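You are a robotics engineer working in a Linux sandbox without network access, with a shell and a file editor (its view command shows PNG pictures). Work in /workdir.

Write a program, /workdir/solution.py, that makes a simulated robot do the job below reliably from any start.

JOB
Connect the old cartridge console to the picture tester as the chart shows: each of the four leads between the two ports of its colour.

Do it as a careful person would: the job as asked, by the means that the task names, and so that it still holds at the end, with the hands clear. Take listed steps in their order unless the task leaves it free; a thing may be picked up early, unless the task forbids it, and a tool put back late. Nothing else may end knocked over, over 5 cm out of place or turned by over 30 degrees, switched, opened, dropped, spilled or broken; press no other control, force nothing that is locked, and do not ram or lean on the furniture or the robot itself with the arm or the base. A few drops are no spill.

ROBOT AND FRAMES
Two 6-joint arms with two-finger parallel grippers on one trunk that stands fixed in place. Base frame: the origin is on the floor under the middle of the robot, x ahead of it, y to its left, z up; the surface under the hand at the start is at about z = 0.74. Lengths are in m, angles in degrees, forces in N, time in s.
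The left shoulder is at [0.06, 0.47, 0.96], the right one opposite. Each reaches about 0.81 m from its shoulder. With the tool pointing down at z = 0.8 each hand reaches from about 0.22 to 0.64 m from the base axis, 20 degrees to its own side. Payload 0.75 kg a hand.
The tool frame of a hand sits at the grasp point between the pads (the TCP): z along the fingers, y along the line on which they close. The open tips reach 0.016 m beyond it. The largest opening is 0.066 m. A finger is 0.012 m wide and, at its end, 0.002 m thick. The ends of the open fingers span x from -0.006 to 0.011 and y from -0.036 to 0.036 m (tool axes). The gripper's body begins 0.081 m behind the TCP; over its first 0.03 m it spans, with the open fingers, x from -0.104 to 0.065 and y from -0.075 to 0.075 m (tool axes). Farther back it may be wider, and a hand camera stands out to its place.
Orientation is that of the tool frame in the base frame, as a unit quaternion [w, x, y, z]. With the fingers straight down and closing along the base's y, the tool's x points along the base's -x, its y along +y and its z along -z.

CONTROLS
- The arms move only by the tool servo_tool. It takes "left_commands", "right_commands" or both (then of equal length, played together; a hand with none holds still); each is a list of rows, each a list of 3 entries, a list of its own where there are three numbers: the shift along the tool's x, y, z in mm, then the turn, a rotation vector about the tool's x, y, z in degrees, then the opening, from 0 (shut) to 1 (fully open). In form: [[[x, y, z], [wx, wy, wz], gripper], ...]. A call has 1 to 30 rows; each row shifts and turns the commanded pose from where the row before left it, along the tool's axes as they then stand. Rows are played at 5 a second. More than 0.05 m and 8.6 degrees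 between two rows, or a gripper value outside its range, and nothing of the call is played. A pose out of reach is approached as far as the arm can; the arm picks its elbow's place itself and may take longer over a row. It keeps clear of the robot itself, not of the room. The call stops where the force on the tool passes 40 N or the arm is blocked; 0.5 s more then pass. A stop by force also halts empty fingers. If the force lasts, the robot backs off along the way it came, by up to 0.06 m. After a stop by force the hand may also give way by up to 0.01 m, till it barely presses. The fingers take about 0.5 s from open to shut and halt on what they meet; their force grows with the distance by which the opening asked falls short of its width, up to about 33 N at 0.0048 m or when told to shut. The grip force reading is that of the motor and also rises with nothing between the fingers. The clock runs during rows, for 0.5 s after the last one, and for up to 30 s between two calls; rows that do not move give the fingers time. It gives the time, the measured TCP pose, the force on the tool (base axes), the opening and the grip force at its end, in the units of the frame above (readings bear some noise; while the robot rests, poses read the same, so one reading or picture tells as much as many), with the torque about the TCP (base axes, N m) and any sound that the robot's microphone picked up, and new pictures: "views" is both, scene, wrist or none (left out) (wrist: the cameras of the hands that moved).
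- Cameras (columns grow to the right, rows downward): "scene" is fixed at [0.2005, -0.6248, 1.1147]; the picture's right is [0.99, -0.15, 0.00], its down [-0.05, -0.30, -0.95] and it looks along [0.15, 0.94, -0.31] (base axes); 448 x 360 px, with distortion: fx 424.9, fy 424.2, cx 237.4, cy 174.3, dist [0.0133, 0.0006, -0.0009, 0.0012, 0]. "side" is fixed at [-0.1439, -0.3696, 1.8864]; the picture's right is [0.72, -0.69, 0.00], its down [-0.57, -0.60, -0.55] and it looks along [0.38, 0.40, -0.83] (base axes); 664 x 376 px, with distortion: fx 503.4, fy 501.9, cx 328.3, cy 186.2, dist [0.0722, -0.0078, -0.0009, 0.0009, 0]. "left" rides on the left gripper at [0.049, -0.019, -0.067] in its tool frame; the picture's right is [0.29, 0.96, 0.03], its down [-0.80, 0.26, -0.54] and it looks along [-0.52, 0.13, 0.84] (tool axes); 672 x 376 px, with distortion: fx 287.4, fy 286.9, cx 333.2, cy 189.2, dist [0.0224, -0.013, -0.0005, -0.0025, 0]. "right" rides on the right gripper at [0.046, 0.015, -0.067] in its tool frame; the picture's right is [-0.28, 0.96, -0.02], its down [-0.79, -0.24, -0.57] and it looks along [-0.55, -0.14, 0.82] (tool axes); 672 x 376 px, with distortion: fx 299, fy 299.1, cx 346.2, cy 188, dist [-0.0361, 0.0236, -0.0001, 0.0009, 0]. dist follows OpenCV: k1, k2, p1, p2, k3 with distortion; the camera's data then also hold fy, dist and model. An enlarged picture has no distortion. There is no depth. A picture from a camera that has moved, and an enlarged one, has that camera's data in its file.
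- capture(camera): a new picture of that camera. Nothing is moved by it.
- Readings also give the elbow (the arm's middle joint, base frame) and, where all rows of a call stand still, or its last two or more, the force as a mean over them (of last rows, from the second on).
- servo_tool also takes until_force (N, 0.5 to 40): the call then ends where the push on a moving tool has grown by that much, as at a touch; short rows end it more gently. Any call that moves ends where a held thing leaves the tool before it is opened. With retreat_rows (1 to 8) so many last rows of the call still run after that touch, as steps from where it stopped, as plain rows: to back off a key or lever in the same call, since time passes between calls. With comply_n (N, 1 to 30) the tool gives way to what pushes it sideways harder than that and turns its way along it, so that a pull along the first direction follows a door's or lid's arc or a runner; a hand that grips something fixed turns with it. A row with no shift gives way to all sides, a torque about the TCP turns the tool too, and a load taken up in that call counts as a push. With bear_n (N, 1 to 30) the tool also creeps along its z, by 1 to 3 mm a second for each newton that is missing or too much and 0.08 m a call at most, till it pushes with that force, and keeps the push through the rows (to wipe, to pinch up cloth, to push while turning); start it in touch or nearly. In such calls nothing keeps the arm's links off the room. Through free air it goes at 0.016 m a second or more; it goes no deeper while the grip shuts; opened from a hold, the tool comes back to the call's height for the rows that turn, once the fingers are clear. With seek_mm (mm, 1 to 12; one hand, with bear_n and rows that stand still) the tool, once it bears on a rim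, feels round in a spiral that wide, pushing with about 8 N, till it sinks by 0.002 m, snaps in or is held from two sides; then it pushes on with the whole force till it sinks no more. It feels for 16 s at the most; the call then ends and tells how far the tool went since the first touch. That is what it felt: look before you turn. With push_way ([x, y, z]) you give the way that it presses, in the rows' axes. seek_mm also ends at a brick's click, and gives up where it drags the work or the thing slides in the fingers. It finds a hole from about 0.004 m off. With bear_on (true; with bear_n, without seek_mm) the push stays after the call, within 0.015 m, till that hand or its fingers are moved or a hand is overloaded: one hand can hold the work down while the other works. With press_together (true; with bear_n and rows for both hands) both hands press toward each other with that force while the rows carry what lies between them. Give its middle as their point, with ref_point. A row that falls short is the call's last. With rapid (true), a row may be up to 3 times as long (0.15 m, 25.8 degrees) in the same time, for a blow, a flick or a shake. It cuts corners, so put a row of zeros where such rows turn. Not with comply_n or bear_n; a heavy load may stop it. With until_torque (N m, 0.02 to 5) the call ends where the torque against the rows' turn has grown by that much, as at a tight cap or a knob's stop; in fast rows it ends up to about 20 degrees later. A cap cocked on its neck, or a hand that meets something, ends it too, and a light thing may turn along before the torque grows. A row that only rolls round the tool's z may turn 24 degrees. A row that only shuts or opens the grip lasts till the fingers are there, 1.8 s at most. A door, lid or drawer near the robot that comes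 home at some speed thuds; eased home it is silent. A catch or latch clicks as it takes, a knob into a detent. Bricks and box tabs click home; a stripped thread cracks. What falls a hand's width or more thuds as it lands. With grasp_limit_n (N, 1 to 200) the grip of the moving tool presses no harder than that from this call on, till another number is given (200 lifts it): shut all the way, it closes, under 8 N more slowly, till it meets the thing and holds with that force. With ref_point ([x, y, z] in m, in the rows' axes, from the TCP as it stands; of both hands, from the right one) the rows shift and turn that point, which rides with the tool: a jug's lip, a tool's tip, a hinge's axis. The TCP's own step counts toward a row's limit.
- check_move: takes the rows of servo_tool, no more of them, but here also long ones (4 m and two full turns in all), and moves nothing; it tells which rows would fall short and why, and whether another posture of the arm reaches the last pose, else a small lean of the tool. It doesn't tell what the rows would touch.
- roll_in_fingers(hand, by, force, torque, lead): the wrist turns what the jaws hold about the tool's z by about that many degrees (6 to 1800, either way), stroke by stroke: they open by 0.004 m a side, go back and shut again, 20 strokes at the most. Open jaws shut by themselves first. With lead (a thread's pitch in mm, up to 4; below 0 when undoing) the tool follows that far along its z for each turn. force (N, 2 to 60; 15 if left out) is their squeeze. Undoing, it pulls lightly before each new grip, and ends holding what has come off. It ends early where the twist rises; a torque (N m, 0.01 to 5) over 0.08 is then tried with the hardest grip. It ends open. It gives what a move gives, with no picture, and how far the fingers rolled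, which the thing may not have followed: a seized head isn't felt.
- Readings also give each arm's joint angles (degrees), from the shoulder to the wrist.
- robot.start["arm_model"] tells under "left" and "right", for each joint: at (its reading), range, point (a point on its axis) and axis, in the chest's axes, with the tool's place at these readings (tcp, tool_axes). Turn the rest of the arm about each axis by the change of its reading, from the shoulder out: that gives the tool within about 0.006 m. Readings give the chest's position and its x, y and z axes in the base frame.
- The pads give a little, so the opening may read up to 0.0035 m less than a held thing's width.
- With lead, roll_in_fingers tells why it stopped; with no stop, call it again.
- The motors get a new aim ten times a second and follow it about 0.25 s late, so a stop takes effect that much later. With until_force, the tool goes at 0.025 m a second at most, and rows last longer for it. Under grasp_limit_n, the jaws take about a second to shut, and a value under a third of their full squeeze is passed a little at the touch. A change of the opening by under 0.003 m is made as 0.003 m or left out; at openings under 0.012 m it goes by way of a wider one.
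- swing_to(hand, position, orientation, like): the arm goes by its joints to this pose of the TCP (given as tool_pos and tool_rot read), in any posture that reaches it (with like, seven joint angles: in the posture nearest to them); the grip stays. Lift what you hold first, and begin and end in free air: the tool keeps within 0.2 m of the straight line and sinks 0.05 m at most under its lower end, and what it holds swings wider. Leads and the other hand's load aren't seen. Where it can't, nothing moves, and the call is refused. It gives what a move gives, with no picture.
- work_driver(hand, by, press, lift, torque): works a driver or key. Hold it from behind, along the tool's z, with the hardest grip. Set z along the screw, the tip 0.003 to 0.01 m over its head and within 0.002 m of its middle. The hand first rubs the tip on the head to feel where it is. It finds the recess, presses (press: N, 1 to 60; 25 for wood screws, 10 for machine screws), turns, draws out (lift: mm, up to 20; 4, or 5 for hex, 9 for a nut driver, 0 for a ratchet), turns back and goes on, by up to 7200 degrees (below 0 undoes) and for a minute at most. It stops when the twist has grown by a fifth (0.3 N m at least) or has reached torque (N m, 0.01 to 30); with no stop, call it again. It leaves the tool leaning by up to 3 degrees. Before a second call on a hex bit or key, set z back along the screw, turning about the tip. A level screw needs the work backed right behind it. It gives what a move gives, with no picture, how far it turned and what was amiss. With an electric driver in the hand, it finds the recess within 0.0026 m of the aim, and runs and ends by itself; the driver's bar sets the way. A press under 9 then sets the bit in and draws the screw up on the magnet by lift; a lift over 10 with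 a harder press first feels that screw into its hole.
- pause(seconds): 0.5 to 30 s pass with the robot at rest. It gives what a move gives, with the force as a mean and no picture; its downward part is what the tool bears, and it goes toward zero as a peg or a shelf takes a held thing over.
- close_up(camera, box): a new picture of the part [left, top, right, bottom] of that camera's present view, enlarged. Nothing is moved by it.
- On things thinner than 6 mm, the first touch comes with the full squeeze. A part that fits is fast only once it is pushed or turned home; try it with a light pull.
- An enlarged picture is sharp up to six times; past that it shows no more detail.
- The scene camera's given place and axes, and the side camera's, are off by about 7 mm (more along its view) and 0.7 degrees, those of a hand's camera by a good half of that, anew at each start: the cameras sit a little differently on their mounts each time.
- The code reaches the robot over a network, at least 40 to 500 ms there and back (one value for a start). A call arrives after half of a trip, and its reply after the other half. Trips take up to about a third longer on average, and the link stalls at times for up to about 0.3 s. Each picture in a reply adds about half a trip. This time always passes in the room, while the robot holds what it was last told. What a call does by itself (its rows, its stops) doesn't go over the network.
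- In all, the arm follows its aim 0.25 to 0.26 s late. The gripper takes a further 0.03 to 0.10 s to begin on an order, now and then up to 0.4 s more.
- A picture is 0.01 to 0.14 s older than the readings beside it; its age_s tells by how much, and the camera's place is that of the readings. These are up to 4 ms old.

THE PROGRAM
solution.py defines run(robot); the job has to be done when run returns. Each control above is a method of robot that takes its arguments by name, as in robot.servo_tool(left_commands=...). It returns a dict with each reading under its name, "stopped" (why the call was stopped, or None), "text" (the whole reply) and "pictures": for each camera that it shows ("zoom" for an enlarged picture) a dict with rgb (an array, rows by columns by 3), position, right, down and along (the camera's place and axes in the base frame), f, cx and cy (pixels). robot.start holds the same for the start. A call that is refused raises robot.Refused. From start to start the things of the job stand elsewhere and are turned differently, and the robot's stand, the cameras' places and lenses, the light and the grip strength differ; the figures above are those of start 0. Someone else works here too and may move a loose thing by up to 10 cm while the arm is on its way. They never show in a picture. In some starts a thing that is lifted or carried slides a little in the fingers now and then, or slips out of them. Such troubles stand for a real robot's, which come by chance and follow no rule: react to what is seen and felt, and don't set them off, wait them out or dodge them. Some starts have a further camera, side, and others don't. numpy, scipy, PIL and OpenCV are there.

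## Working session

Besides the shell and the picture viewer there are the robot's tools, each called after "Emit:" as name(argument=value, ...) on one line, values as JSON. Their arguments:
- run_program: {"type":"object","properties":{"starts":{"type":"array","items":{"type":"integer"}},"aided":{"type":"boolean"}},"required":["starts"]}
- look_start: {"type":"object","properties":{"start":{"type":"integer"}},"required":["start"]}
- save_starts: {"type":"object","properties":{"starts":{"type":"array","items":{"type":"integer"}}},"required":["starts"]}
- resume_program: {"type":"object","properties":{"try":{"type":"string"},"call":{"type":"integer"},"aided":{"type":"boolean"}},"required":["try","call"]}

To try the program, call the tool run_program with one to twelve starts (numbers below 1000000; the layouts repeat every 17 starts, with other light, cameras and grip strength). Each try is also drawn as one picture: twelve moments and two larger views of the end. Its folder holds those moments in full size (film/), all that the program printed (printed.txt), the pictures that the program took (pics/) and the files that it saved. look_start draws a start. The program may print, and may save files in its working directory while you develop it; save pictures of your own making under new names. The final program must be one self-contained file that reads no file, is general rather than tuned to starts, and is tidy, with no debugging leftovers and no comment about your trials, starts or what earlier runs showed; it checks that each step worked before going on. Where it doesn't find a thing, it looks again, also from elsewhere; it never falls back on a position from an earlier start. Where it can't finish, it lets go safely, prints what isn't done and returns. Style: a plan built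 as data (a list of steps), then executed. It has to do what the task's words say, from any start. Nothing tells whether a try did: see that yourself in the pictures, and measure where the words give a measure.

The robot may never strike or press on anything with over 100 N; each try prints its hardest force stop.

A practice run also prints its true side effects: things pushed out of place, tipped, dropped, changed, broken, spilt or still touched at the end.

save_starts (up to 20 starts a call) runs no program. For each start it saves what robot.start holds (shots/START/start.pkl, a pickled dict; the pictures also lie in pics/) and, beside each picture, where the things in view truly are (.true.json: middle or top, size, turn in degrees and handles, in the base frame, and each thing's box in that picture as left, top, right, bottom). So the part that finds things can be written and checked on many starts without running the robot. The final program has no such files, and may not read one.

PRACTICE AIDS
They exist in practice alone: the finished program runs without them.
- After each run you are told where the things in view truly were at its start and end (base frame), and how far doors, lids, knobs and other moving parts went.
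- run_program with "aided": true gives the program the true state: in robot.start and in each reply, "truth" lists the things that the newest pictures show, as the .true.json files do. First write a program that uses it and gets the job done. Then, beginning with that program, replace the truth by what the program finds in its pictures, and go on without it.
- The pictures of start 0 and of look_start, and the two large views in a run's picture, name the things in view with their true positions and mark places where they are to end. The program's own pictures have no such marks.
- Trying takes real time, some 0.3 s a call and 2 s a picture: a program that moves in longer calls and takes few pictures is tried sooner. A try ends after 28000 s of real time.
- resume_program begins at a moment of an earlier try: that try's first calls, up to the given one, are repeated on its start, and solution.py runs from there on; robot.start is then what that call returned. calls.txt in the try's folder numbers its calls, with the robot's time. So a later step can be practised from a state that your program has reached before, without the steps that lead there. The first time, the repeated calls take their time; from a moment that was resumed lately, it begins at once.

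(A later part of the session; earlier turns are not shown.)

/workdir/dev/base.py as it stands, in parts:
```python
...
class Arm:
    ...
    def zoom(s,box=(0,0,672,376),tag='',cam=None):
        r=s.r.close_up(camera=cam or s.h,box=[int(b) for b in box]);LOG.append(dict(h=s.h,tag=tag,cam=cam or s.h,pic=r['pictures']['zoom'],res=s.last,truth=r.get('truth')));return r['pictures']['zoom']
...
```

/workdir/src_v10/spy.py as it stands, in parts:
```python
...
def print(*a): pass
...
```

```bash
cd /workdir && head -44 runs/065_start1709/out.txt | cut -c1-170; python - <<'E'
import pickle,numpy as np
for s,rng in ((1709,range(27,42)),(3409,range(28,38))):
  D=pickle.load(open(f'runs/065_start{s}/log.pkl','rb'))
  for n in rng:
    l=D['log'][n-1];r=l['res']
    a=l['args'].get('right_commands') if isinstance(l['args'],dict) else None
    if 'right_tool_pos' in r: print(n,l['name'],len(a) if a else '',np.round(np.sum([x[0] for x in a],0),1) if a else '',np.round(np.array(r['right_tool_pos'])*1e3,1),r['right_contact_force'],r['right_gripper_width'],r.get('stopped'))
E
```

```text
== tester explore t=0
  #7 panel [385 -156 769][2.1 -0.1 -4.7] [(203, 0.95), (203, 0.95), (204, 0.96), (204, 0.96), (47, 0.19)]
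  #9 panel [384 -158 769][1.0 -1.2 -5.2] [(264, 1.0), (264, 1.0), (264, 1.0), (264, 1.0), (264, 1.0)]
== console explore t=17
  #17 panel [411 126 758][0.9 0.5 -9.0] [(168, 1.0), (168, 1.0), (168, 1.0), (55, 0.35), (54, 0.2)]
  #19 panel [412 123 761][2.8 -0.3 -8.0] [(263, 1.0), (263, 1.0), (263, 1.0), (263, 1.0), (263, 1.0)]
== tester make_room t=41
  short 0.025
  #27 panel [382 -160 769][0.3 -1.1 -5.5] [(256, 0.97), (255, 0.97), (255, 0.97), (254, 0.96), (255, 0.97)]
   #35 EVENT servo_tool None stopped in row 1 (right hand): the arm was blocked (hand on something outside); the commanded pose is now the measured one
  #35 SETBACK stopped in row 1 (right hand): the arm was blocked (hand on something outside); the commanded pose is now the measured one
  #46 panel [409 -156 771][1.3 -1.6 -6.9] [(264, 1.0), (264, 1.0), (264, 1.0), (264, 1.0), (264, 1.0)]
  #48 panel [407 -158 769][0.9 -1.5 -7.2] [(264, 1.0), (264, 1.0), (264, 1.0), (264, 1.0), (264, 1.0)]
  inspect set()
== tester make_room t=102
  short 0.012156141873021121
  #52 panel [405 -161 769][0.4 -1.0 -7.6] [(257, 0.97), (257, 0.97), (257, 0.97), (257, 0.97), (256, 0.97)]
  #61 shoved [-19.4 0.2 2.5] []
  #72 panel [410 -157 771][1.2 -1.9 -7.1] [(264, 1.0), (264, 1.0), (264, 1.0), (264, 1.0), (264, 1.0)]
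  #74 panel [409 -159 769][1.0 -1.4 -7.4] [(264, 1.0), (264, 1.0), (264, 1.0), (264, 1.0), (264, 1.0)]
  short 0.01033171686936971
  #77 panel [407 -161 768][0.3 -1.0 -7.7] [(255, 0.97), (255, 0.97), (255, 0.97), (255, 0.97), (253, 0.96)]
  #85 shoved [-18.6 2.9 1.2] []
  #96 panel [410 -157 771][1.3 -1.8 -7.1] [(264, 1.0), (264, 1.0), (264, 1.0), (264, 1.0), (264, 1.0)]
  #98 panel [409 -159 770][1.0 -1.4 -7.4] [(264, 1.0), (264, 1.0), (264, 1.0), (264, 1.0), (264, 1.0)]
== tester count_plugs t=192
  #101 survey black [251 -336 746] -97 [(58, 0.82), (32, 0.62)]
  #101 survey red None []
  #101 survey white [353 -398 744] -94 [(58, 0.9), (23, 0.79)]
  #101 survey yellow [284 -333 744] -96 [(65, 0.97), (32, 0.75)]
  #103 survey red None []
  #105 survey red [194 -349 744] -97 [(65, 0.74), (32, 0.53)]
== console make_room t=207
  short 0.0060867734467627355
  #112 panel [412 120 764][2.4 0.0 -8.4] [(256, 0.97), (257, 0.97), (256, 0.97), (257, 0.97), (255, 0.97)]
  #121 shoved [-10.6 3.3 1.6] []
  #132 panel [414 125 760][3.3 -0.6 -7.6] [(264, 1.0), (264, 1.0), (264, 1.0), (264, 1.0), (264, 1.0)]
  #134 panel [413 123 761][2.8 -0.1 -8.0] [(263, 1.0), (263, 1.0), (263, 1.0), (263, 1.0), (262, 0.99)]
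  short 0.005979341655553867
== console count_plugs t=256
  #137 survey black [298 260 739] 81 [(53, 0.89), (32, 0.67)]
  #137 survey red [250 251 736] 80 [(65, 1.0), (32, 0.77)]
  #137 survey white [377 199 737] 83 [(59, 0.96), (38, 0.81)]
  #137 survey yellow [330 262 737] 81 [(65, 0.99), (34, 0.75)]
28 servo_tool 1 [0. 0. 0.] [ 334.9 -154.8  830.5] [-0.2, 1.1, 2.0] 0.0 None
29 servo_tool 3 [-15.4   1.8  62.7] [ 352.7 -162.2  769.1] [-1.7, -3.0, 0.2] 0.0 None
30 servo_tool 1 [ 3.2 -5.   0.6] [ 355.9 -157.6  770.1] [-1.0, -2.9, 1.7] 0.0 None
31 servo_tool 1 [ 2.9  1.4 -4.7] [ 357.7 -157.1  768.7] [1.3, 3.5, -2.4] 0.0 None
32 servo_tool 1 [-1.   0.4 -2.9] [ 357.1 -158.9  769.7] [1.0, 1.6, -3.4] 0.0 None
33 servo_tool 13 [30.4  0.  21.1] [ 368.5 -147.3  771.9] [-16.0, -1.2, 1.9] 0.0 None
34 servo_tool 2 [21.5 13.  16.3] [ 374.8 -144.8  769.2] [-19.2, 0.2, 1.8] 0.0 None
35 servo_tool 1 [17.  14.  11.2] [ 388.8 -153.   767.4] [-0.7, -1.3, 0.2] 0.0 stopped in row 1 (right hand): the arm was blocked (hand on something outside); the commanded pose is now the measured one
36 servo_tool 1 [ 7.8 -5.3 -6.2] [ 387.1 -151.4  767.5] [-0.4, 0.9, -2.3] 0.0 None
37 servo_tool 1 [0. 0. 0.] [ 387.1 -151.7  767.6] [-1.0, -0.3, -1.9] 0.0239 None
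38 servo_tool 1 [ -1.5  -1.2 -21.2] [ 377.2 -144.7  785.4] [1.5, 3.2, -2.8] 0.0239 None
39 servo_tool 4 [ 48.1  -1.1 -68.1] [ 375.3 -148.7  864.8] [-0.1, -0.4, -1.8] 0.0239 None
40 servo_tool 1 [0. 0. 0.] [ 375.2 -148.8  865. ] [0.0, 0.2, -1.5] 0.066 None
41 swing_to   [ 417.8 -383.6  917.4] [3.0, 0.6, -1.3] 0.066 None
28 servo_tool 1 [0. 0. 0.] [ 334.  -154.3  830.2] [-0.4, -0.6, 0.5] 0.0 None
29 servo_tool 3 [-15.6   2.2  64.4] [ 353.3 -163.1  765.6] [-1.3, -1.3, 0.9] 0.0 None
30 servo_tool 1 [  8.  -10.3  -8.6] [ 357.5 -156.7  767.1] [1.3, 1.4, -2.1] 0.0 None
31 servo_tool 1 [-3.5  5.  -0.8] [ 355.6 -157.9  767.6] [1.2, 1.9, -2.7] 0.0 None
32 servo_tool 1 [ 1.  -1.  -0.5] [ 356.2 -157.8  768.5] [2.1, 3.7, -2.1] 0.0 None
33 servo_tool 13 [30.4  0.2 21.1] [ 368.8 -143.7  771.5] [-16.0, -1.5, 1.1] 0.0 None
34 servo_tool 2 [20.4 16.1 16.8] [ 375.9 -144.2  767.1] [-23.8, 0.6, 2.0] 0.0 None
35 servo_tool 1 [16.1 14.   9.9] [ 386.9 -153.4  767.5] [-25.1, 0.1, 3.0] 0.0 None
36 servo_tool 2 [-22.  11. -24.] [ 389.  -189.   772.2] [-3.0, 3.1, -3.2] 0.0 None
37 servo_tool 2 [-34.6 -24.9 -19.4] [ 364.7 -167.8  772.1] [2.3, 2.6, -3.3] 0.0 None
```

```bash
cd /workdir && cat runs/064_start680010/printed.txt | cut -c1-200; cat t42.py t43.py; for f in runs/0[56]*_start*/out.txt; do grep -H -B4 -A6 " regrip " $f | grep -E "push|regrip|SETBACK|seated|held" | cut -c6-150; done | sed 's#/out.txt##' | head -120
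```

```text
connect tester white: stopped in row 1 (right hand): the force on the tool passed its limit at 47 N (the readings are from after the stop); the commanded pose is now the measured one
connect tester white: no white plug is to be seen
connect tester white: no white plug is to be seen
connect tester white: no white plug is to be seen
connect tester white: no white plug is to be seen
connect tester white: no white plug is to be seen
Not done: the white lead is not connected to the tester.
import sys,glob,re,os
from PIL import Image, ImageDraw
d=sys.argv[1]; a0,a1=int(sys.argv[2]),int(sys.argv[3]); n=int(sys.argv[4]); W=int(sys.argv[5]); H=W*9//16
fs=sorted(glob.glob(f'runs/{d}/pics/*.png'),key=lambda f:int(os.path.basename(f).split('_')[0]))
print(len(fs),fs[-1])
fs=fs[a0:a1 or None]
im=Image.new('RGB',(W*n,H*((len(fs)+n-1)//n)))
for i,f in enumerate(fs):
    a=Image.open(f).convert('RGB'); a.thumbnail((W,H)); x,y=i%n*W,i//n*H; im.paste(a,(x,y))
    ImageDraw.Draw(im).text((x+3,y+3),os.path.basename(f),fill=(0,255,0))
im.save('v/a.png')
import sys,glob,re,os
from PIL import Image, ImageDraw
n=int(sys.argv[1]); W=int(sys.argv[2]); H=W*9//16
fs=[]
for a in sys.argv[3:]:
    d,ns=a.split(':'); fs+=[f'runs/{d}/pics/{int(k):03d}_zoom.png' for k in ns.split(',')]
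im=Image.new('RGB',(W*n,H*((len(fs)+n-1)//n)))
for i,f in enumerate(fs):
    a=Image.open(f).convert('RGB'); a.thumbnail((W,H)); x,y=i%n*W,i//n*H; im.paste(a,(x,y))
    ImageDraw.Draw(im).text((x+3,y+3),f[5:-9],fill=(0,255,0))
im.save('v/a.png')
055_start19-  #177 push 5 tip[10.3 1.4 0.7] ang[-2.1 -6.3] F[-4 -1 2] ([0.524, 0.003, 0.784], -109.0, 0)
055_start19-  #178 held [1.4 0.5 32.9] tilt 35.5 yaw 4.0 30 0.67 tip[8.4 -0.3 -4.1] ang[-5.0 0.6] F[-4 -1 2] f1078
055_start19:  #187 regrip 0.0095
055_start19-  #188 held [15.6 -0.4 21.1] tilt 40.3 yaw -0.0 58 0.94 tip[5.9 -0.2 -1.2] ang[-0.1 -5.7] F[-3 1 -0] f964
055_start19-  #189 SETBACK row 2 steps farther than a row can; nothing moved
055_start19-  #263 push 0 tip[4.3 0.2 -1.9] ang[1.4 0.1] F[-7 1 4] ([0.524, 0.003, 0.784], -109.0, 0)
055_start19-  #264 held [13.4 -0.2 27.6] tilt 35.2 yaw -0.1 59 0.91 tip[4.3 0.1 -1.2] ang[1.2 1.1] F[-7 1 4] f1044
055_start19:  #270 regrip 0.0095
055_start19-  #271 held [17.5 0.1 21.9] tilt 34.3 yaw 1.0 64 0.98 tip[4.3 0.3 -0.3] ang[-1.3 0.7] F[1 -1 3] f964
055_start19-  #272 SETBACK row 2 steps farther than a row can; nothing moved
055_start26:  #136 regrip 0.0103
055_start26-  #137 held [15.8 -0.3 23.5] tilt 32.1 yaw -1.0 65 1.0 tip[4.9 0.6 -1.7] ang[1.6 1.9] F[5 4 1] f991
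055_start26-  #138 SETBACK row 2 steps farther than a row can; nothing moved
055_start26:  #174 regrip 0.0101
055_start26-  #175 held [15.1 0.2 22.8] tilt 33.2 yaw 0.0 61 1.0 tip[4.4 0.7 -1.5] ang[-0.3 1.4] F[-1 -1 1] f991
055_start26-  #176 SETBACK row 2 steps farther than a row can; nothing moved
055_start28:  #160 regrip 0.0098
055_start28-  #161 held [17.0 0.2 19.9] tilt 31.6 yaw 1.7 64 1.0 tip[4.4 0.2 2.0] ang[-1.1 3.5] F[-6 -3 4] f977
055_start28-  #162 SETBACK row 2 steps farther than a row can; nothing moved
055_start28:  #194 regrip 0.0095
055_start28-  #195 held [15.6 0.2 19.9] tilt 31.8 yaw 0.8 58 1.0 tip[5.1 -0.1 1.5] ang[-0.5 3.4] F[-2 -1 -0] f977
055_start28-  #196 SETBACK row 2 steps farther than a row can; nothing moved
056_start18:  #247 regrip 0.0096
056_start18-  #248 held [18.4 -0.1 21.7] tilt 41.2 yaw -0.8 58 0.89 tip[6.7 -0.2 0.4] ang[2.6 -6.2] F[3 -3 -1] f967
056_start18-  #250 push 0 tip[6.2 0.3 -2.2] ang[1.1 -7.1] F[-1 0 -1] ([0.546, 0.247, 0.791], -87.0, 0)
056_start18-  #251 held [18.4 0.3 21.4] tilt 41.2 yaw -0.1 63 0.97 tip[6.0 -0.2 -2.0] ang[0.4 -7.3] F[-1 0 -1] f985
056_start18-  #253 push 1 tip[8.7 0.9 -4.3] ang[1.8 -6.9] F[-6 -1 0] ([0.546, 0.247, 0.791], -87.0, 0)
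056_start19-  #94 push 4 tip[8.5 2.0 2.2] ang[-0.8 -10.3] F[-7 -2 -1] ([0.526, 0.003, 0.784], -110.0, 0)
056_start19-  #95 held [6.0 0.6 31.7] tilt 41.0 yaw 4.9 37 0.69 tip[7.9 0.6 -0.8] ang[-4.2 -6.5] F[-7 -2 -1] f1055
056_start19:  #102 regrip 0.0091
056_start19-  #103 held [14.3 0.0 19.0] tilt 48.9 yaw -0.0 53 0.98 tip[3.3 0.1 -1.0] ang[-0.4 -14.9] F[-3 2 2] f964
056_start19-  #105 push 5 tip[2.7 -0.3 -7.2] ang[-0.2 -15.4] F[-3 -1 2] ([0.526, 0.003, 0.784], -110.0, 0)
056_start19-  #106 held [16.7 -0.4 15.4] tilt 33.5 yaw -0.7 54 1.0 tip[3.0 0.2 -0.7] ang[0.5 -0.1] F[-3 -1 2] f1023
056_start19-  #108 push 6 tip[3.2 0.7 -0.7] ang[0.5 -0.6] F[-7 1 -0] ([0.526, 0.003, 0.784], -110.0, 0)
056_start19-  #186 push 0 tip[4.0 0.3 -1.5] ang[-0.3 -0.2] F[-5 2 5] ([0.526, 0.004, 0.784], -110.0, 0)
056_start19-  #187 held [13.4 -0.0 26.3] tilt 33.2 yaw -0.1 60 0.98 tip[4.2 0.4 -1.2] ang[-0.3 0.7] F[-5 2 5] f1023
056_start19:  #194 regrip 0.0095
056_start19-  #195 held [16.0 -0.6 22.7] tilt 34.2 yaw -0.6 62 0.95 tip[4.1 0.5 -1.0] ang[0.5 0.5] F[2 -2 3] f964
056_start19-  #197 push 1 tip[4.4 0.4 -1.3] ang[0.3 0.2] F[-3 -2 4] ([0.526, 0.004, 0.784], -110.0, 0)
056_start19-  #198 held [16.2 -0.3 22.5] tilt 34.2 yaw -0.4 63 0.97 tip[4.4 -0.0 -1.3] ang[0.1 0.1] F[-3 -2 4] f983
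056_start19-  #200 push 2 tip[4.4 0.7 -0.6] ang[-0.8 -0.4] F[-1 0 -4] ([0.526, 0.004, 0.784], -110.0, 0)
056_start23:  #122 regrip 0.0096
056_start23-  #123 held [16.4 1.2 18.9] tilt 36.5 yaw 3.5 60 1.0 tip[2.6 -0.9 0.7] ang[-3.7 -2.3] F[2 -4 0] f967
056_start23-  #125 push 0 tip[3.2 -1.2 0.3] ang[-2.7 -2.8] F[-2 -0 -0] ([0.495, 0.293, 0.791], -83.0, 0)
056_start23-  #126 held [15.9 0.5 19.5] tilt 39.5 yaw 0.9 59 1.0 tip[3.1 -0.2 -0.8] ang[-0.1 -5.8] F[-2 -0 -0] f910
056_start23-  #128 push 1 tip[4.4 -0.4 -3.6] ang[0.3 -6.1] F[-5 -2 2] ([0.495, 0.293, 0.791], -83.0, 0)
056_start25:  #231 regrip 0.0093
056_start25-  #232 held [15.0 -0.6 17.5] tilt 36.3 yaw 0.1 53 1.0 tip[1.2 -0.5 1.2] ang[0.1 -1.8] F[-1 -1 -0] f842
056_start25-  #233 SETBACK the plug does not snap in
056_start28-  #218 push 1 tip[5.7 -0.3 -0.8] ang[-0.9 -0.7] F[-4 -5 1] ([0.519, 0.173, 0.786], -93.0, 0)
056_start28-  #219 held [14.3 0.1 26.4] tilt 35.1 yaw 0.3 64 0.98 tip[5.6 -0.2 -1.1] ang[-1.0 -1.4] F[-4 -5 1] f1131
056_start28:  #225 regrip 0.0098
056_start28-  #226 held [17.1 0.3 22.4] tilt 35.1 yaw 1.2 64 0.98 tip[6.0 -0.0 -1.0] ang[-1.6 -1.1] F[2 -0 1] f1074
056_start28-  #228 push 2 tip[6.8 -0.1 -1.2] ang[-1.5 -1.2] F[-1 -1 -3] ([0.518, 0.173, 0.786], -93.0, 0)
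056_start28-  #228 seated tip[6.8 -0.1 -1.2] ang[-1.5 -1.2] F[-1 -1 -3] ([0.518, 0.173, 0.786], -93.0, 0)
057_start36-  #104 push 3 tip[6.9 0.1 -1.4] ang[-1.5 -7.4] F[-3 -1 -4] []
057_start36-  #105 held [2.4 4.1 34.6] tilt 41.8 yaw 1.6 26 0.81 tip[5.9 -0.0 -1.4] ang[-2.4 -4.7] F[-3 -1 -4] f1057
057_start36:  #112 regrip 0.0086
057_start36-  #113 held [16.9 2.3 21.1] tilt 37.0 yaw -4.0 65 1.0 tip[5.2 0.7 -1.2] ang[4.1 -2.4] F[-3 3 3] f862
057_start36-  #115 push 4 tip[6.2 0.3 -0.9] ang[1.4 -2.1] F[4 -1 -2] []
057_start36-  #115 seated tip[6.2 0.3 -0.9] ang[1.4 -2.1] F[4 -1 -2] []
057_start40-  #310 push 4 tip[5.6 -0.2 -0.9] ang[-1.7 -10.2] F[-4 -2 2] []
057_start40-  #311 held [6.4 0.5 27.9] tilt 40.3 yaw -0.0 32 1.0 tip[4.3 -0.2 -1.4] ang[-0.5 -9.3] F[-4 -2 2] f994
057_start40:  #320 regrip 0.0096
057_start40-  #321 held [17.6 -0.8 20.4] tilt 43.7 yaw -4.1 64 0.98 tip[3.8 0.7 0.5] ang[2.9 -7.5] F[-2 3 0] f988
057_start40-  #323 push 5 tip[3.7 1.1 -3.4] ang[1.9 -8.2] F[-3 2 3] []
057_start40-  #324 held [19.3 0.2 18.8] tilt 38.7 yaw -1.0 64 0.98 tip[4.2 -0.3 -0.4] ang[-1.1 -2.9] F[-3 2 3] f1048
057_start40-  #326 push 6 tip[5.2 -0.2 0.0] ang[-1.9 -3.5] F[2 -1 -2] []
057_start45-  #208 push 4 tip[7.9 -0.1 -0.5] ang[0.1 -2.6] F[-2 -0 -7] []
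057_start45-  #209 held [10.1 0.2 28.2] tilt 38.8 yaw 0.5 52 1.0 tip[7.9 -0.0 -1.5] ang[-0.3 -4.2] F[-2 -0 -7] f1023
057_start45:  #215 regrip 0.0096
057_start45-  #216 held [16.9 0.8 22.1] tilt 37.1 yaw 1.2 62 0.95 tip[8.6 -0.1 -1.1] ang[-0.3 -2.8] F[-0 1 2] f938
057_start45-  #218 push 5 tip[8.6 -0.6 -1.7] ang[-0.2 -2.9] F[-2 -1 3] []
057_start45-  #218 seated tip[8.6 -0.6 -1.7] ang[-0.2 -2.9] F[-2 -1 3] []
057_start45-  #524 push 2 tip[6.9 0.5 1.2] ang[1.1 -10.0] F[-4 1 -3] []
057_start45-  #525 held [3.4 -0.9 29.8] tilt 46.6 yaw -0.2 39 1.0 tip[3.6 0.2 -1.6] ang[0.2 -11.4] F[-4 1 -3] f1052
057_start45:  #534 regrip 0.0102
057_start45-  #535 held [13.2 -0.3 22.8] tilt 44.0 yaw 0.7 55 1.0 tip[2.2 -1.5 -3.5] ang[-3.6 -9.1] F[-2 -0 0] f965
057_start45-  #537 push 3 tip[3.4 -0.5 -0.5] ang[-2.2 -8.9] F[3 1 -0] []
057_start45-  #538 held [13.5 -0.6 22.8] tilt 44.2 yaw -0.5 57 1.0 tip[3.6 -0.1 -0.5] ang[-1.0 -9.4] F[3 1 -0] f1041
057_start45-  #540 push 4 tip[5.2 -0.4 -3.1] ang[-2.2 -8.8] F[-4 -0 3] []
058_start35-  #458 push 4 tip[7.8 0.4 -0.5] ang[5.2 -7.2] F[-5 4 -3] []
058_start35-  #459 held [5.3 -1.0 24.1] tilt 36.3 yaw -1.1 20 0.87 tip[5.2 1.4 -0.6] ang[6.2 -4.1] F[-5 4 -3] f1044
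058_start35:  #468 regrip 0.0101
058_start35-  #469 held [22.1 -1.3 18.8] tilt 37.5 yaw -3.5 63 0.97 tip[6.3 0.6 5.5] ang[4.1 -2.4] F[2 3 0] f968
058_start35-  #471 push 5 tip[3.4 1.1 0.5] ang[3.2 -3.0] F[-0 -1 0] []
058_start35-  #472 held [22.3 -0.4 18.2] tilt 36.0 yaw -0.2 65 1.0 tip[3.3 -0.4 1.0] ang[-0.4 -2.3] F[-0 -1 0] f889
058_start35-  #474 push 6 tip[3.2 1.8 -3.6] ang[-0.2 -2.3] F[0 2 2] []
058_start51-  #385 push 8 tip[6.5 -0.2 2.2] ang[-1.0 0.7] F[-2 -0 -6] []
058_start51-  #386 held [11.0 -0.2 26.8] tilt 28.0 yaw -3.1 42 0.79 tip[9.1 0.2 1.7] ang[-0.3 7.0] F[-2 -0 -6] f1051
058_start51:  #395 regrip 0.01
058_start51-  #396 held [15.5 -0.1 20.9] tilt 37.8 yaw 0.9 57 0.97 tip[6.5 -0.8 -0.8] ang[-0.8 -4.5] F[2 -1 -0] f953
058_start51-  #398 push 9 tip[6.4 0.3 -1.1] ang[0.1 -4.4] F[-7 2 5] []
058_start51-  #398 seated tip[6.4 0.3 -1.1] ang[0.1 -4.4] F[-7 2 5] []
058_start53-  #281 push 4 tip[8.2 -0.8 -0.1] ang[-1.0 -7.5] F[-8 -2 -3] []
058_start53-  #282 held [6.5 0.6 28.9] tilt 49.7 yaw 0.8 42 0.95 tip[5.5 -0.0 -0.5] ang[-1.2 -7.9] F[-8 -2 -3] f1100
058_start53:  #291 regrip 0.0097
058_start53-  #292 held [17.2 -0.3 22.2] tilt 42.6 yaw -1.4 65 1.0 tip[4.6 -0.2 0.5] ang[1.7 -4.1] F[-7 3 3] f958
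058_start53-  #294 push 5 tip[7.3 1.0 -2.1] ang[0.5 -4.4] F[-2 -1 2] []
058_start53-  #294 seated tip[7.3 1.0 -2.1] ang[0.5 -4.4] F[-2 -1 2] []
062_start123456-  #111 push 4 tip[7.6 1.8 1.5] ang[-0.2 -11.4] F[-7 -2 1] []
062_start123456-  #112 held [4.8 0.5 32.1] tilt 51.4 yaw 0.5 38 1.0 tip[5.0 1.1 -1.6] ang[-0.9 -15.0] F[-7 -2 1] f1145
062_start123456:  #118 regrip 0.0092
062_start123456-  #119 held [16.8 -0.8 21.6] tilt 48.7 yaw -2.1 65 1.0 tip[3.2 0.3 -1.0] ang[1.4 -13.1] F[-4 2 1] f998
062_start123456-  #121 push 5 tip[4.6 0.7 -6.7] ang[0.9 -13.5] F[-1 -1 1] []
062_start123456-  #122 held [19.6 -0.3 18.0] tilt 35.5 yaw -0.9 65 1.0 tip[5.1 -0.0 -0.4] ang[-0.3 -0.4] F[-1 -1 1] f1102
062_start123456-  #124 push 6 tip[5.8 1.7 2.2] ang[-0.6 -0.5] F[-0 -1 -6] []
062_start123456-  #282 push 4 tip[8.8 0.5 0.1] ang[-1.4 -5.0] F[-7 1 -1] []
062_start123456-  #283 held [5.3 0.5 31.1] tilt 41.5 yaw 1.3 37 1.0 tip[5.9 -0.5 -0.6] ang[-3.2 -4.9] F[-7 1 -1] f1101
062_start123456:  #291 regrip 0.01
062_start123456-  #292 held [15.5 -0.5 20.6] tilt 38.0 yaw -1.8 60 1.0 tip[4.4 -0.1 -0.8] ang[1.2 -4.2] F[-5 3 2] f998
062_start123456-  #294 push 5 tip[6.7 1.2 -4.2] ang[0.3 -4.0] F[-4 0 3] []
062_start123456-  #295 held [16.8 0.2 17.8] tilt 31.7 yaw -0.2 59 1.0 tip[5.9 0.3 0.8] ang[-1.4 2.3] F[-4 0 3] f1043
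062_start2008-  #94 push 2 tip[8.8 1.7 2.2] ang[-0.3 -5.1] F[-3 -2 -4] []
062_start2008-  #95 held [3.6 0.9 29.1] tilt 44.5 yaw 0.8 27 1.0 tip[5.1 0.8 -1.7] ang[-1.5 -7.9] F[-3 -2 -4] f1015
062_start2008:  #101 regrip 0.0099
062_start2008-  #102 held [16.5 0.2 22.4] tilt 41.1 yaw -1.4 64 0.98 tip[4.1 -0.1 -1.0] ang[0.9 -5.8] F[-2 2 1] f929
062_start2008-  #104 push 3 tip[5.7 0.3 -3.7] ang[0.7 -5.9] F[-1 -1 2] []
062_start2008-  #105 held [17.6 0.6 20.7] tilt 33.8 yaw -0.4 64 0.98 tip[5.7 -0.1 -0.7] ang[-0.3 1.4] F[-1 -1 2] f969
065_start680010-  #351 push 2 tip[9.5 -0.3 0.4] ang[-0.6 -4.9] F[-4 -4 -4] []
```

```bash
cd /workdir && grep -n -i -E "stop|force" runs/064_start680010/calls.txt | head; ls runs/064_start680010/pics/*.png | wc -l; ls runs/064_start680010/film; python - <<'E'
import glob,json,os,numpy as np
fs=sorted(glob.glob('runs/064_start680010/pics/*zoom.json'),key=lambda f:int(os.path.basename(f).split('_')[0]))
out=[]
for i,f in enumerate(fs):
    j=json.load(open(f));p=np.round(np.array(j['position'])*1e3).astype(int)
    out.append(f"{i}:{os.path.basename(f)[:-10]}{tuple(p.tolist())}")
print(' '.join(o for o in out if ', -' in o)[:5000])
E
```

```text
239
00_0s.png
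01_55s.png
02_88s.png
03_140s.png
04_215s.png
05_298s.png
06_458s.png
07_595s.png
08_739s.png
09_913s.png
10_1071s.png
11_1272s.png
0:007(283, -202, 995) 1:008(283, -201, 995) 2:012(309, -53, 963) 6:034(268, -160, 1042) 71:412(229, -113, 993) 72:415(251, -141, 874) 73:417(257, -137, 844) 74:454(227, -102, 992) 75:458(241, -54, 888) 76:461(245, -71, 848) 77:492(361, -11, 923) 78:493(362, -11, 922) 79:499(366, -20, 898) 80:502(372, -21, 878) 81:503(372, -21, 878) 82:505(380, -25, 860) 83:515(383, -26, 860) 84:516(383, -26, 860) 85:518(386, -26, 861) 86:519(386, -26, 861) 87:521(388, -28, 865) 88:522(388, -28, 865) 89:532(292, -188, 992) 90:536(310, -282, 828) 91:539(320, -273, 804) 92:568(265, -231, 1000) 93:571(297, -172, 897) 94:574(296, -188, 850) 95:600(362, -58, 929) 96:601(362, -58, 929) 97:605(373, -55, 897) 98:608(383, -57, 881) 99:609(383, -57, 881) 100:611(390, -58, 864) 101:620(394, -59, 866) 102:621(394, -59, 866) 103:627(396, -60, 866) 104:628(396, -60, 866) 105:631(399, -60, 866) 106:632(399, -60, 866) 107:641(327, -209, 991) 108:645(343, -270, 829) 109:647(353, -266, 805) 110:680(284, -222, 1001) 111:683(304, -165, 899) 112:686(305, -181, 857) 113:703(363, -16, 921) 114:704(363, -16, 921) 137:772(263, -51, 987) 138:774(318, -41, 963) 139:775(318, -41, 963) 140:778(281, -206, 987) 141:780(273, -154, 1042) 142:783(273, -270, 1040) 143:785(191, -240, 1040) 144:788(279, -44, 1040) 145:791(195, -120, 1035) 146:793(356, -221, 1035) 147:795(210, -20, 1040) 148:797(276, -51, 987) 149:799(376, -321, 1037) 150:801(235, -372, 1044) 151:807(258, -48, 983) 152:809(319, -41, 963) 153:810(319, -40, 964) 154:813(282, -206, 987) 155:816(273, -154, 1042) 156:818(274, -270, 1040) 157:820(192, -240, 1040) 158:824(278, -43, 1040) 159:827(195, -120, 1035) 160:829(355, -221, 1034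) 161:831(210, -20, 1039) 162:833(276, -51, 987) 163:835(375, -320, 1036) 164:837(234, -371, 1044) 165:843(258, -47, 983) 166:845(319, -40, 963) 167:846(319, -40, 962) 168:850(249, -179, 986) 169:853(286, -134, 894) 170:857(286, -150, 857) 171:873(353, -101, 924) 172:874(353, -100, 924) 173:878(356, -100, 895) 174:880(365, -103, 879) 175:881(365, -103, 879) 176:883(372, -103, 864) 177:892(377, -105, 863) 178:893(377, -105, 863) 179:895(381, -107, 865) 180:896(381, -107, 865) 181:905(254, -52, 986) 182:907(317, -40, 963) 183:908(317, -40, 963) 187:924(279, -210, 995) 188:926(272, -154, 1043) 189:929(272, -270, 1042) 190:931(192, -241, 1042) 191:934(278, -44, 1042) 192:937(195, -121, 1037) 193:939(355, -222, 1036) 194:941(209, -21, 1042) 195:943(274, -51, 989) 196:945(374, -321, 1038) 197:947(234, -372, 1046) 198:953(257, -46, 982) 199:955(317, -39, 963) 200:956(317, -39, 963) 201:959(281, -206, 988) 202:961(273, -154, 1043) 203:963(273, -270, 1041) 204:965(191, -241, 1042) 205:970(278, -44, 1042) 206:973(195, -120, 1036) 207:975(355, -221, 1036) 208:977(209, -20, 1041) 209:979(275, -51, 988) 210:981(375, -321, 1038) 211:983(234, -371, 1046) 212:989(257, -46, 982) 213:991(318, -40, 963) 214:992(318, -40, 963) 215:995(281, -206, 989) 216:997(272, -154, 1044) 217:999(273, -270, 1041) 218:1001(192, -240, 1042) 219:1004(277, -44, 1041) 220:1008(195, -119, 1037) 221:1010(354, -221, 1036) 222:1012(208, -20, 1041) 223:1014(274, -51, 988) 224:1016(375, -320, 1039) 225:1018(234, -372, 1046) 226:1024(257, -46, 983) 227:1026(318, -39, 963) 228:1027(318, -39, 963) 229:1029(258, -41, 973) 230:1031(318, -39, 963) 231:1032(318, -38, 962)
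```

```bash
cd /workdir && python t42.py 064_start680010 117 141 4 400; sed -n 700,775p runs/064_start680010/calls.txt | awk '{printf "%s:%s:%s ",$1,$2,substr($4,1,5)}'
```

```text
239 runs/064_start680010/pics/1044_zoom.png
700:830.0:servo 701:831.0:servo 702:831.9:servo 703:833.7:servo 704:835.1:swing 705:836.0:servo 706:837.0:servo 707:837.8:servo 708:838.6:servo 709:839.6:servo 710:841.0:swing 711:842.4:swing 712:843.7:swing 713:845.1:swing 714:846.5:swing 715:847.9:swing 716:848.0:close 717:854.0:swing 718:854.1:close 719:859.1:close 720:860.5:swing 721:861.7:swing 722:861.8:close 723:864.2:swing 724:864.3:close 725:866.9:swing 726:867.0:close 727:868.7:swing 728:868.8:close 729:870.8:swing 730:872.3:swing 731:872.4:close 732:874.8:swing 733:876.0:swing 734:876.1:close 735:878.6:swing 736:878.8:close 737:881.0:swing 738:881.1:close 739:883.7:swing 740:883.8:close 741:886.4:swing 742:886.5:close 743:889.1:swing 744:889.2:close 745:891.8:swing 746:893.1:swing 747:894.6:swing 748:896.0:swing 749:897.4:swing 750:897.5:close 751:902.9:swing 752:903.0:close 753:908.1:close 754:909.5:swing 755:910.7:swing 756:910.8:close 757:913.2:swing 758:913.3:close 759:915.8:swing 760:915.9:close 761:917.5:swing 762:917.7:close 763:919.5:swing 764:920.7:swing 765:922.0:swing 766:922.1:close 767:924.5:swing 768:925.6:swing 769:925.8:close 770:928.0:swing 771:928.1:close 772:930.3:swing 773:930.4:close 774:932.9:swing 775:933.0:close 
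```

View /workdir/v/a.png

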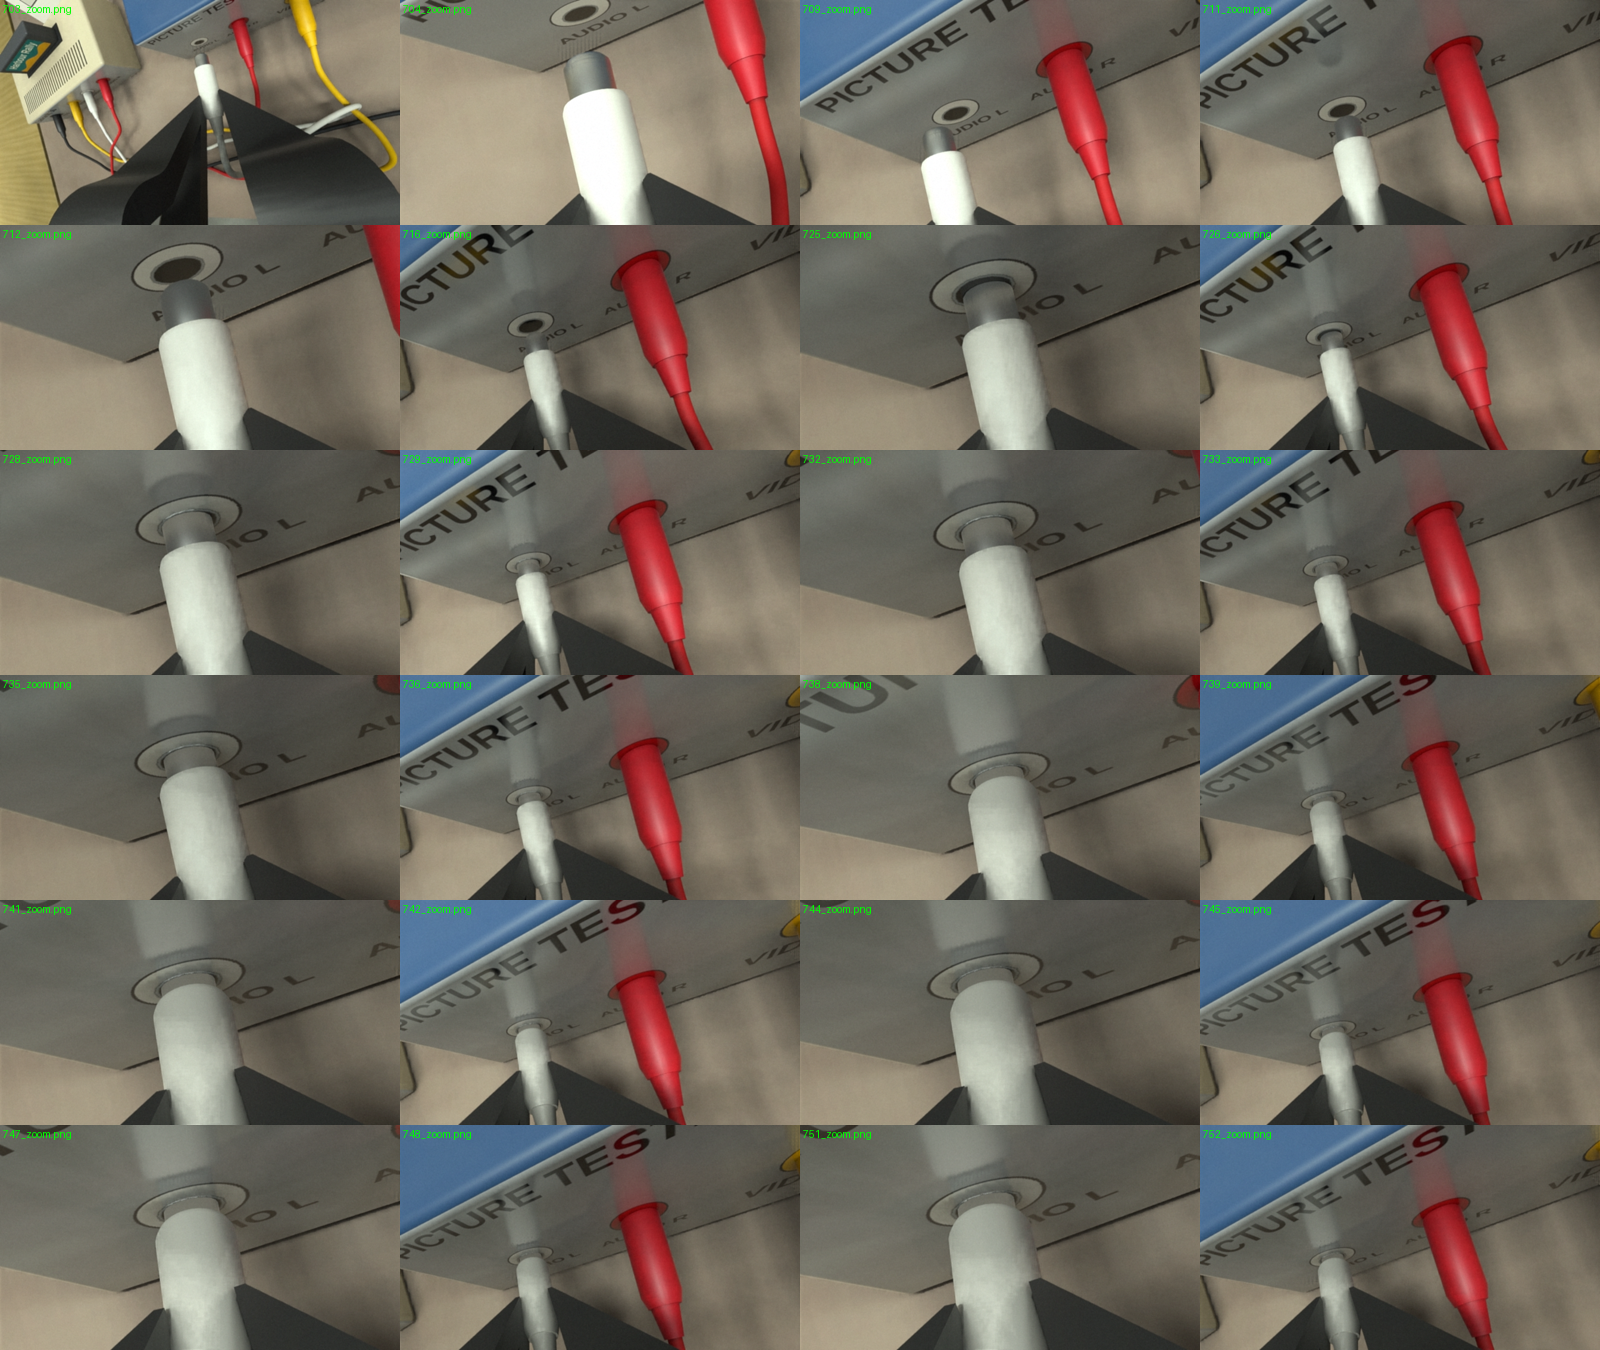

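```bash
cd /workdir && sed -n 672,712p runs/064_start680010/calls.txt | awk '{printf "%s:%s:%s ",$1,$2,substr($4,1,5)}'; ls runs/064_start680010/pics/ | grep -E "^7[5-7].*png" | tr '\n' ' '; python t43.py 3 520 064_start680010:752,772,774,778,683,686
```

```text
672:763.1:close 673:764.2:close 674:770.5:servo 675:770.6:close 676:771.8:close 677:778.1:servo 678:778.2:close 679:779.3:close 680:785.6:servo 681:785.7:close 682:786.8:close 683:793.2:servo 684:793.3:close 685:794.3:close 686:800.7:servo 687:800.8:close 688:801.9:close 689:808.2:servo 690:808.3:close 691:809.4:close 692:815.8:servo 693:815.9:close 694:817.0:close 695:823.3:servo 696:823.4:close 697:824.5:close 698:827.8:servo 699:829.0:servo 700:830.0:servo 701:831.0:servo 702:831.9:servo 703:833.7:servo 704:835.1:swing 705:836.0:servo 706:837.0:servo 707:837.8:servo 708:838.6:servo 709:839.6:servo 710:841.0:swing 711:842.4:swing 712:843.7:swing 751_zoom.png 752_zoom.png 772_zoom.png 774_zoom.png 775_zoom.png 778_zoom.png 
```

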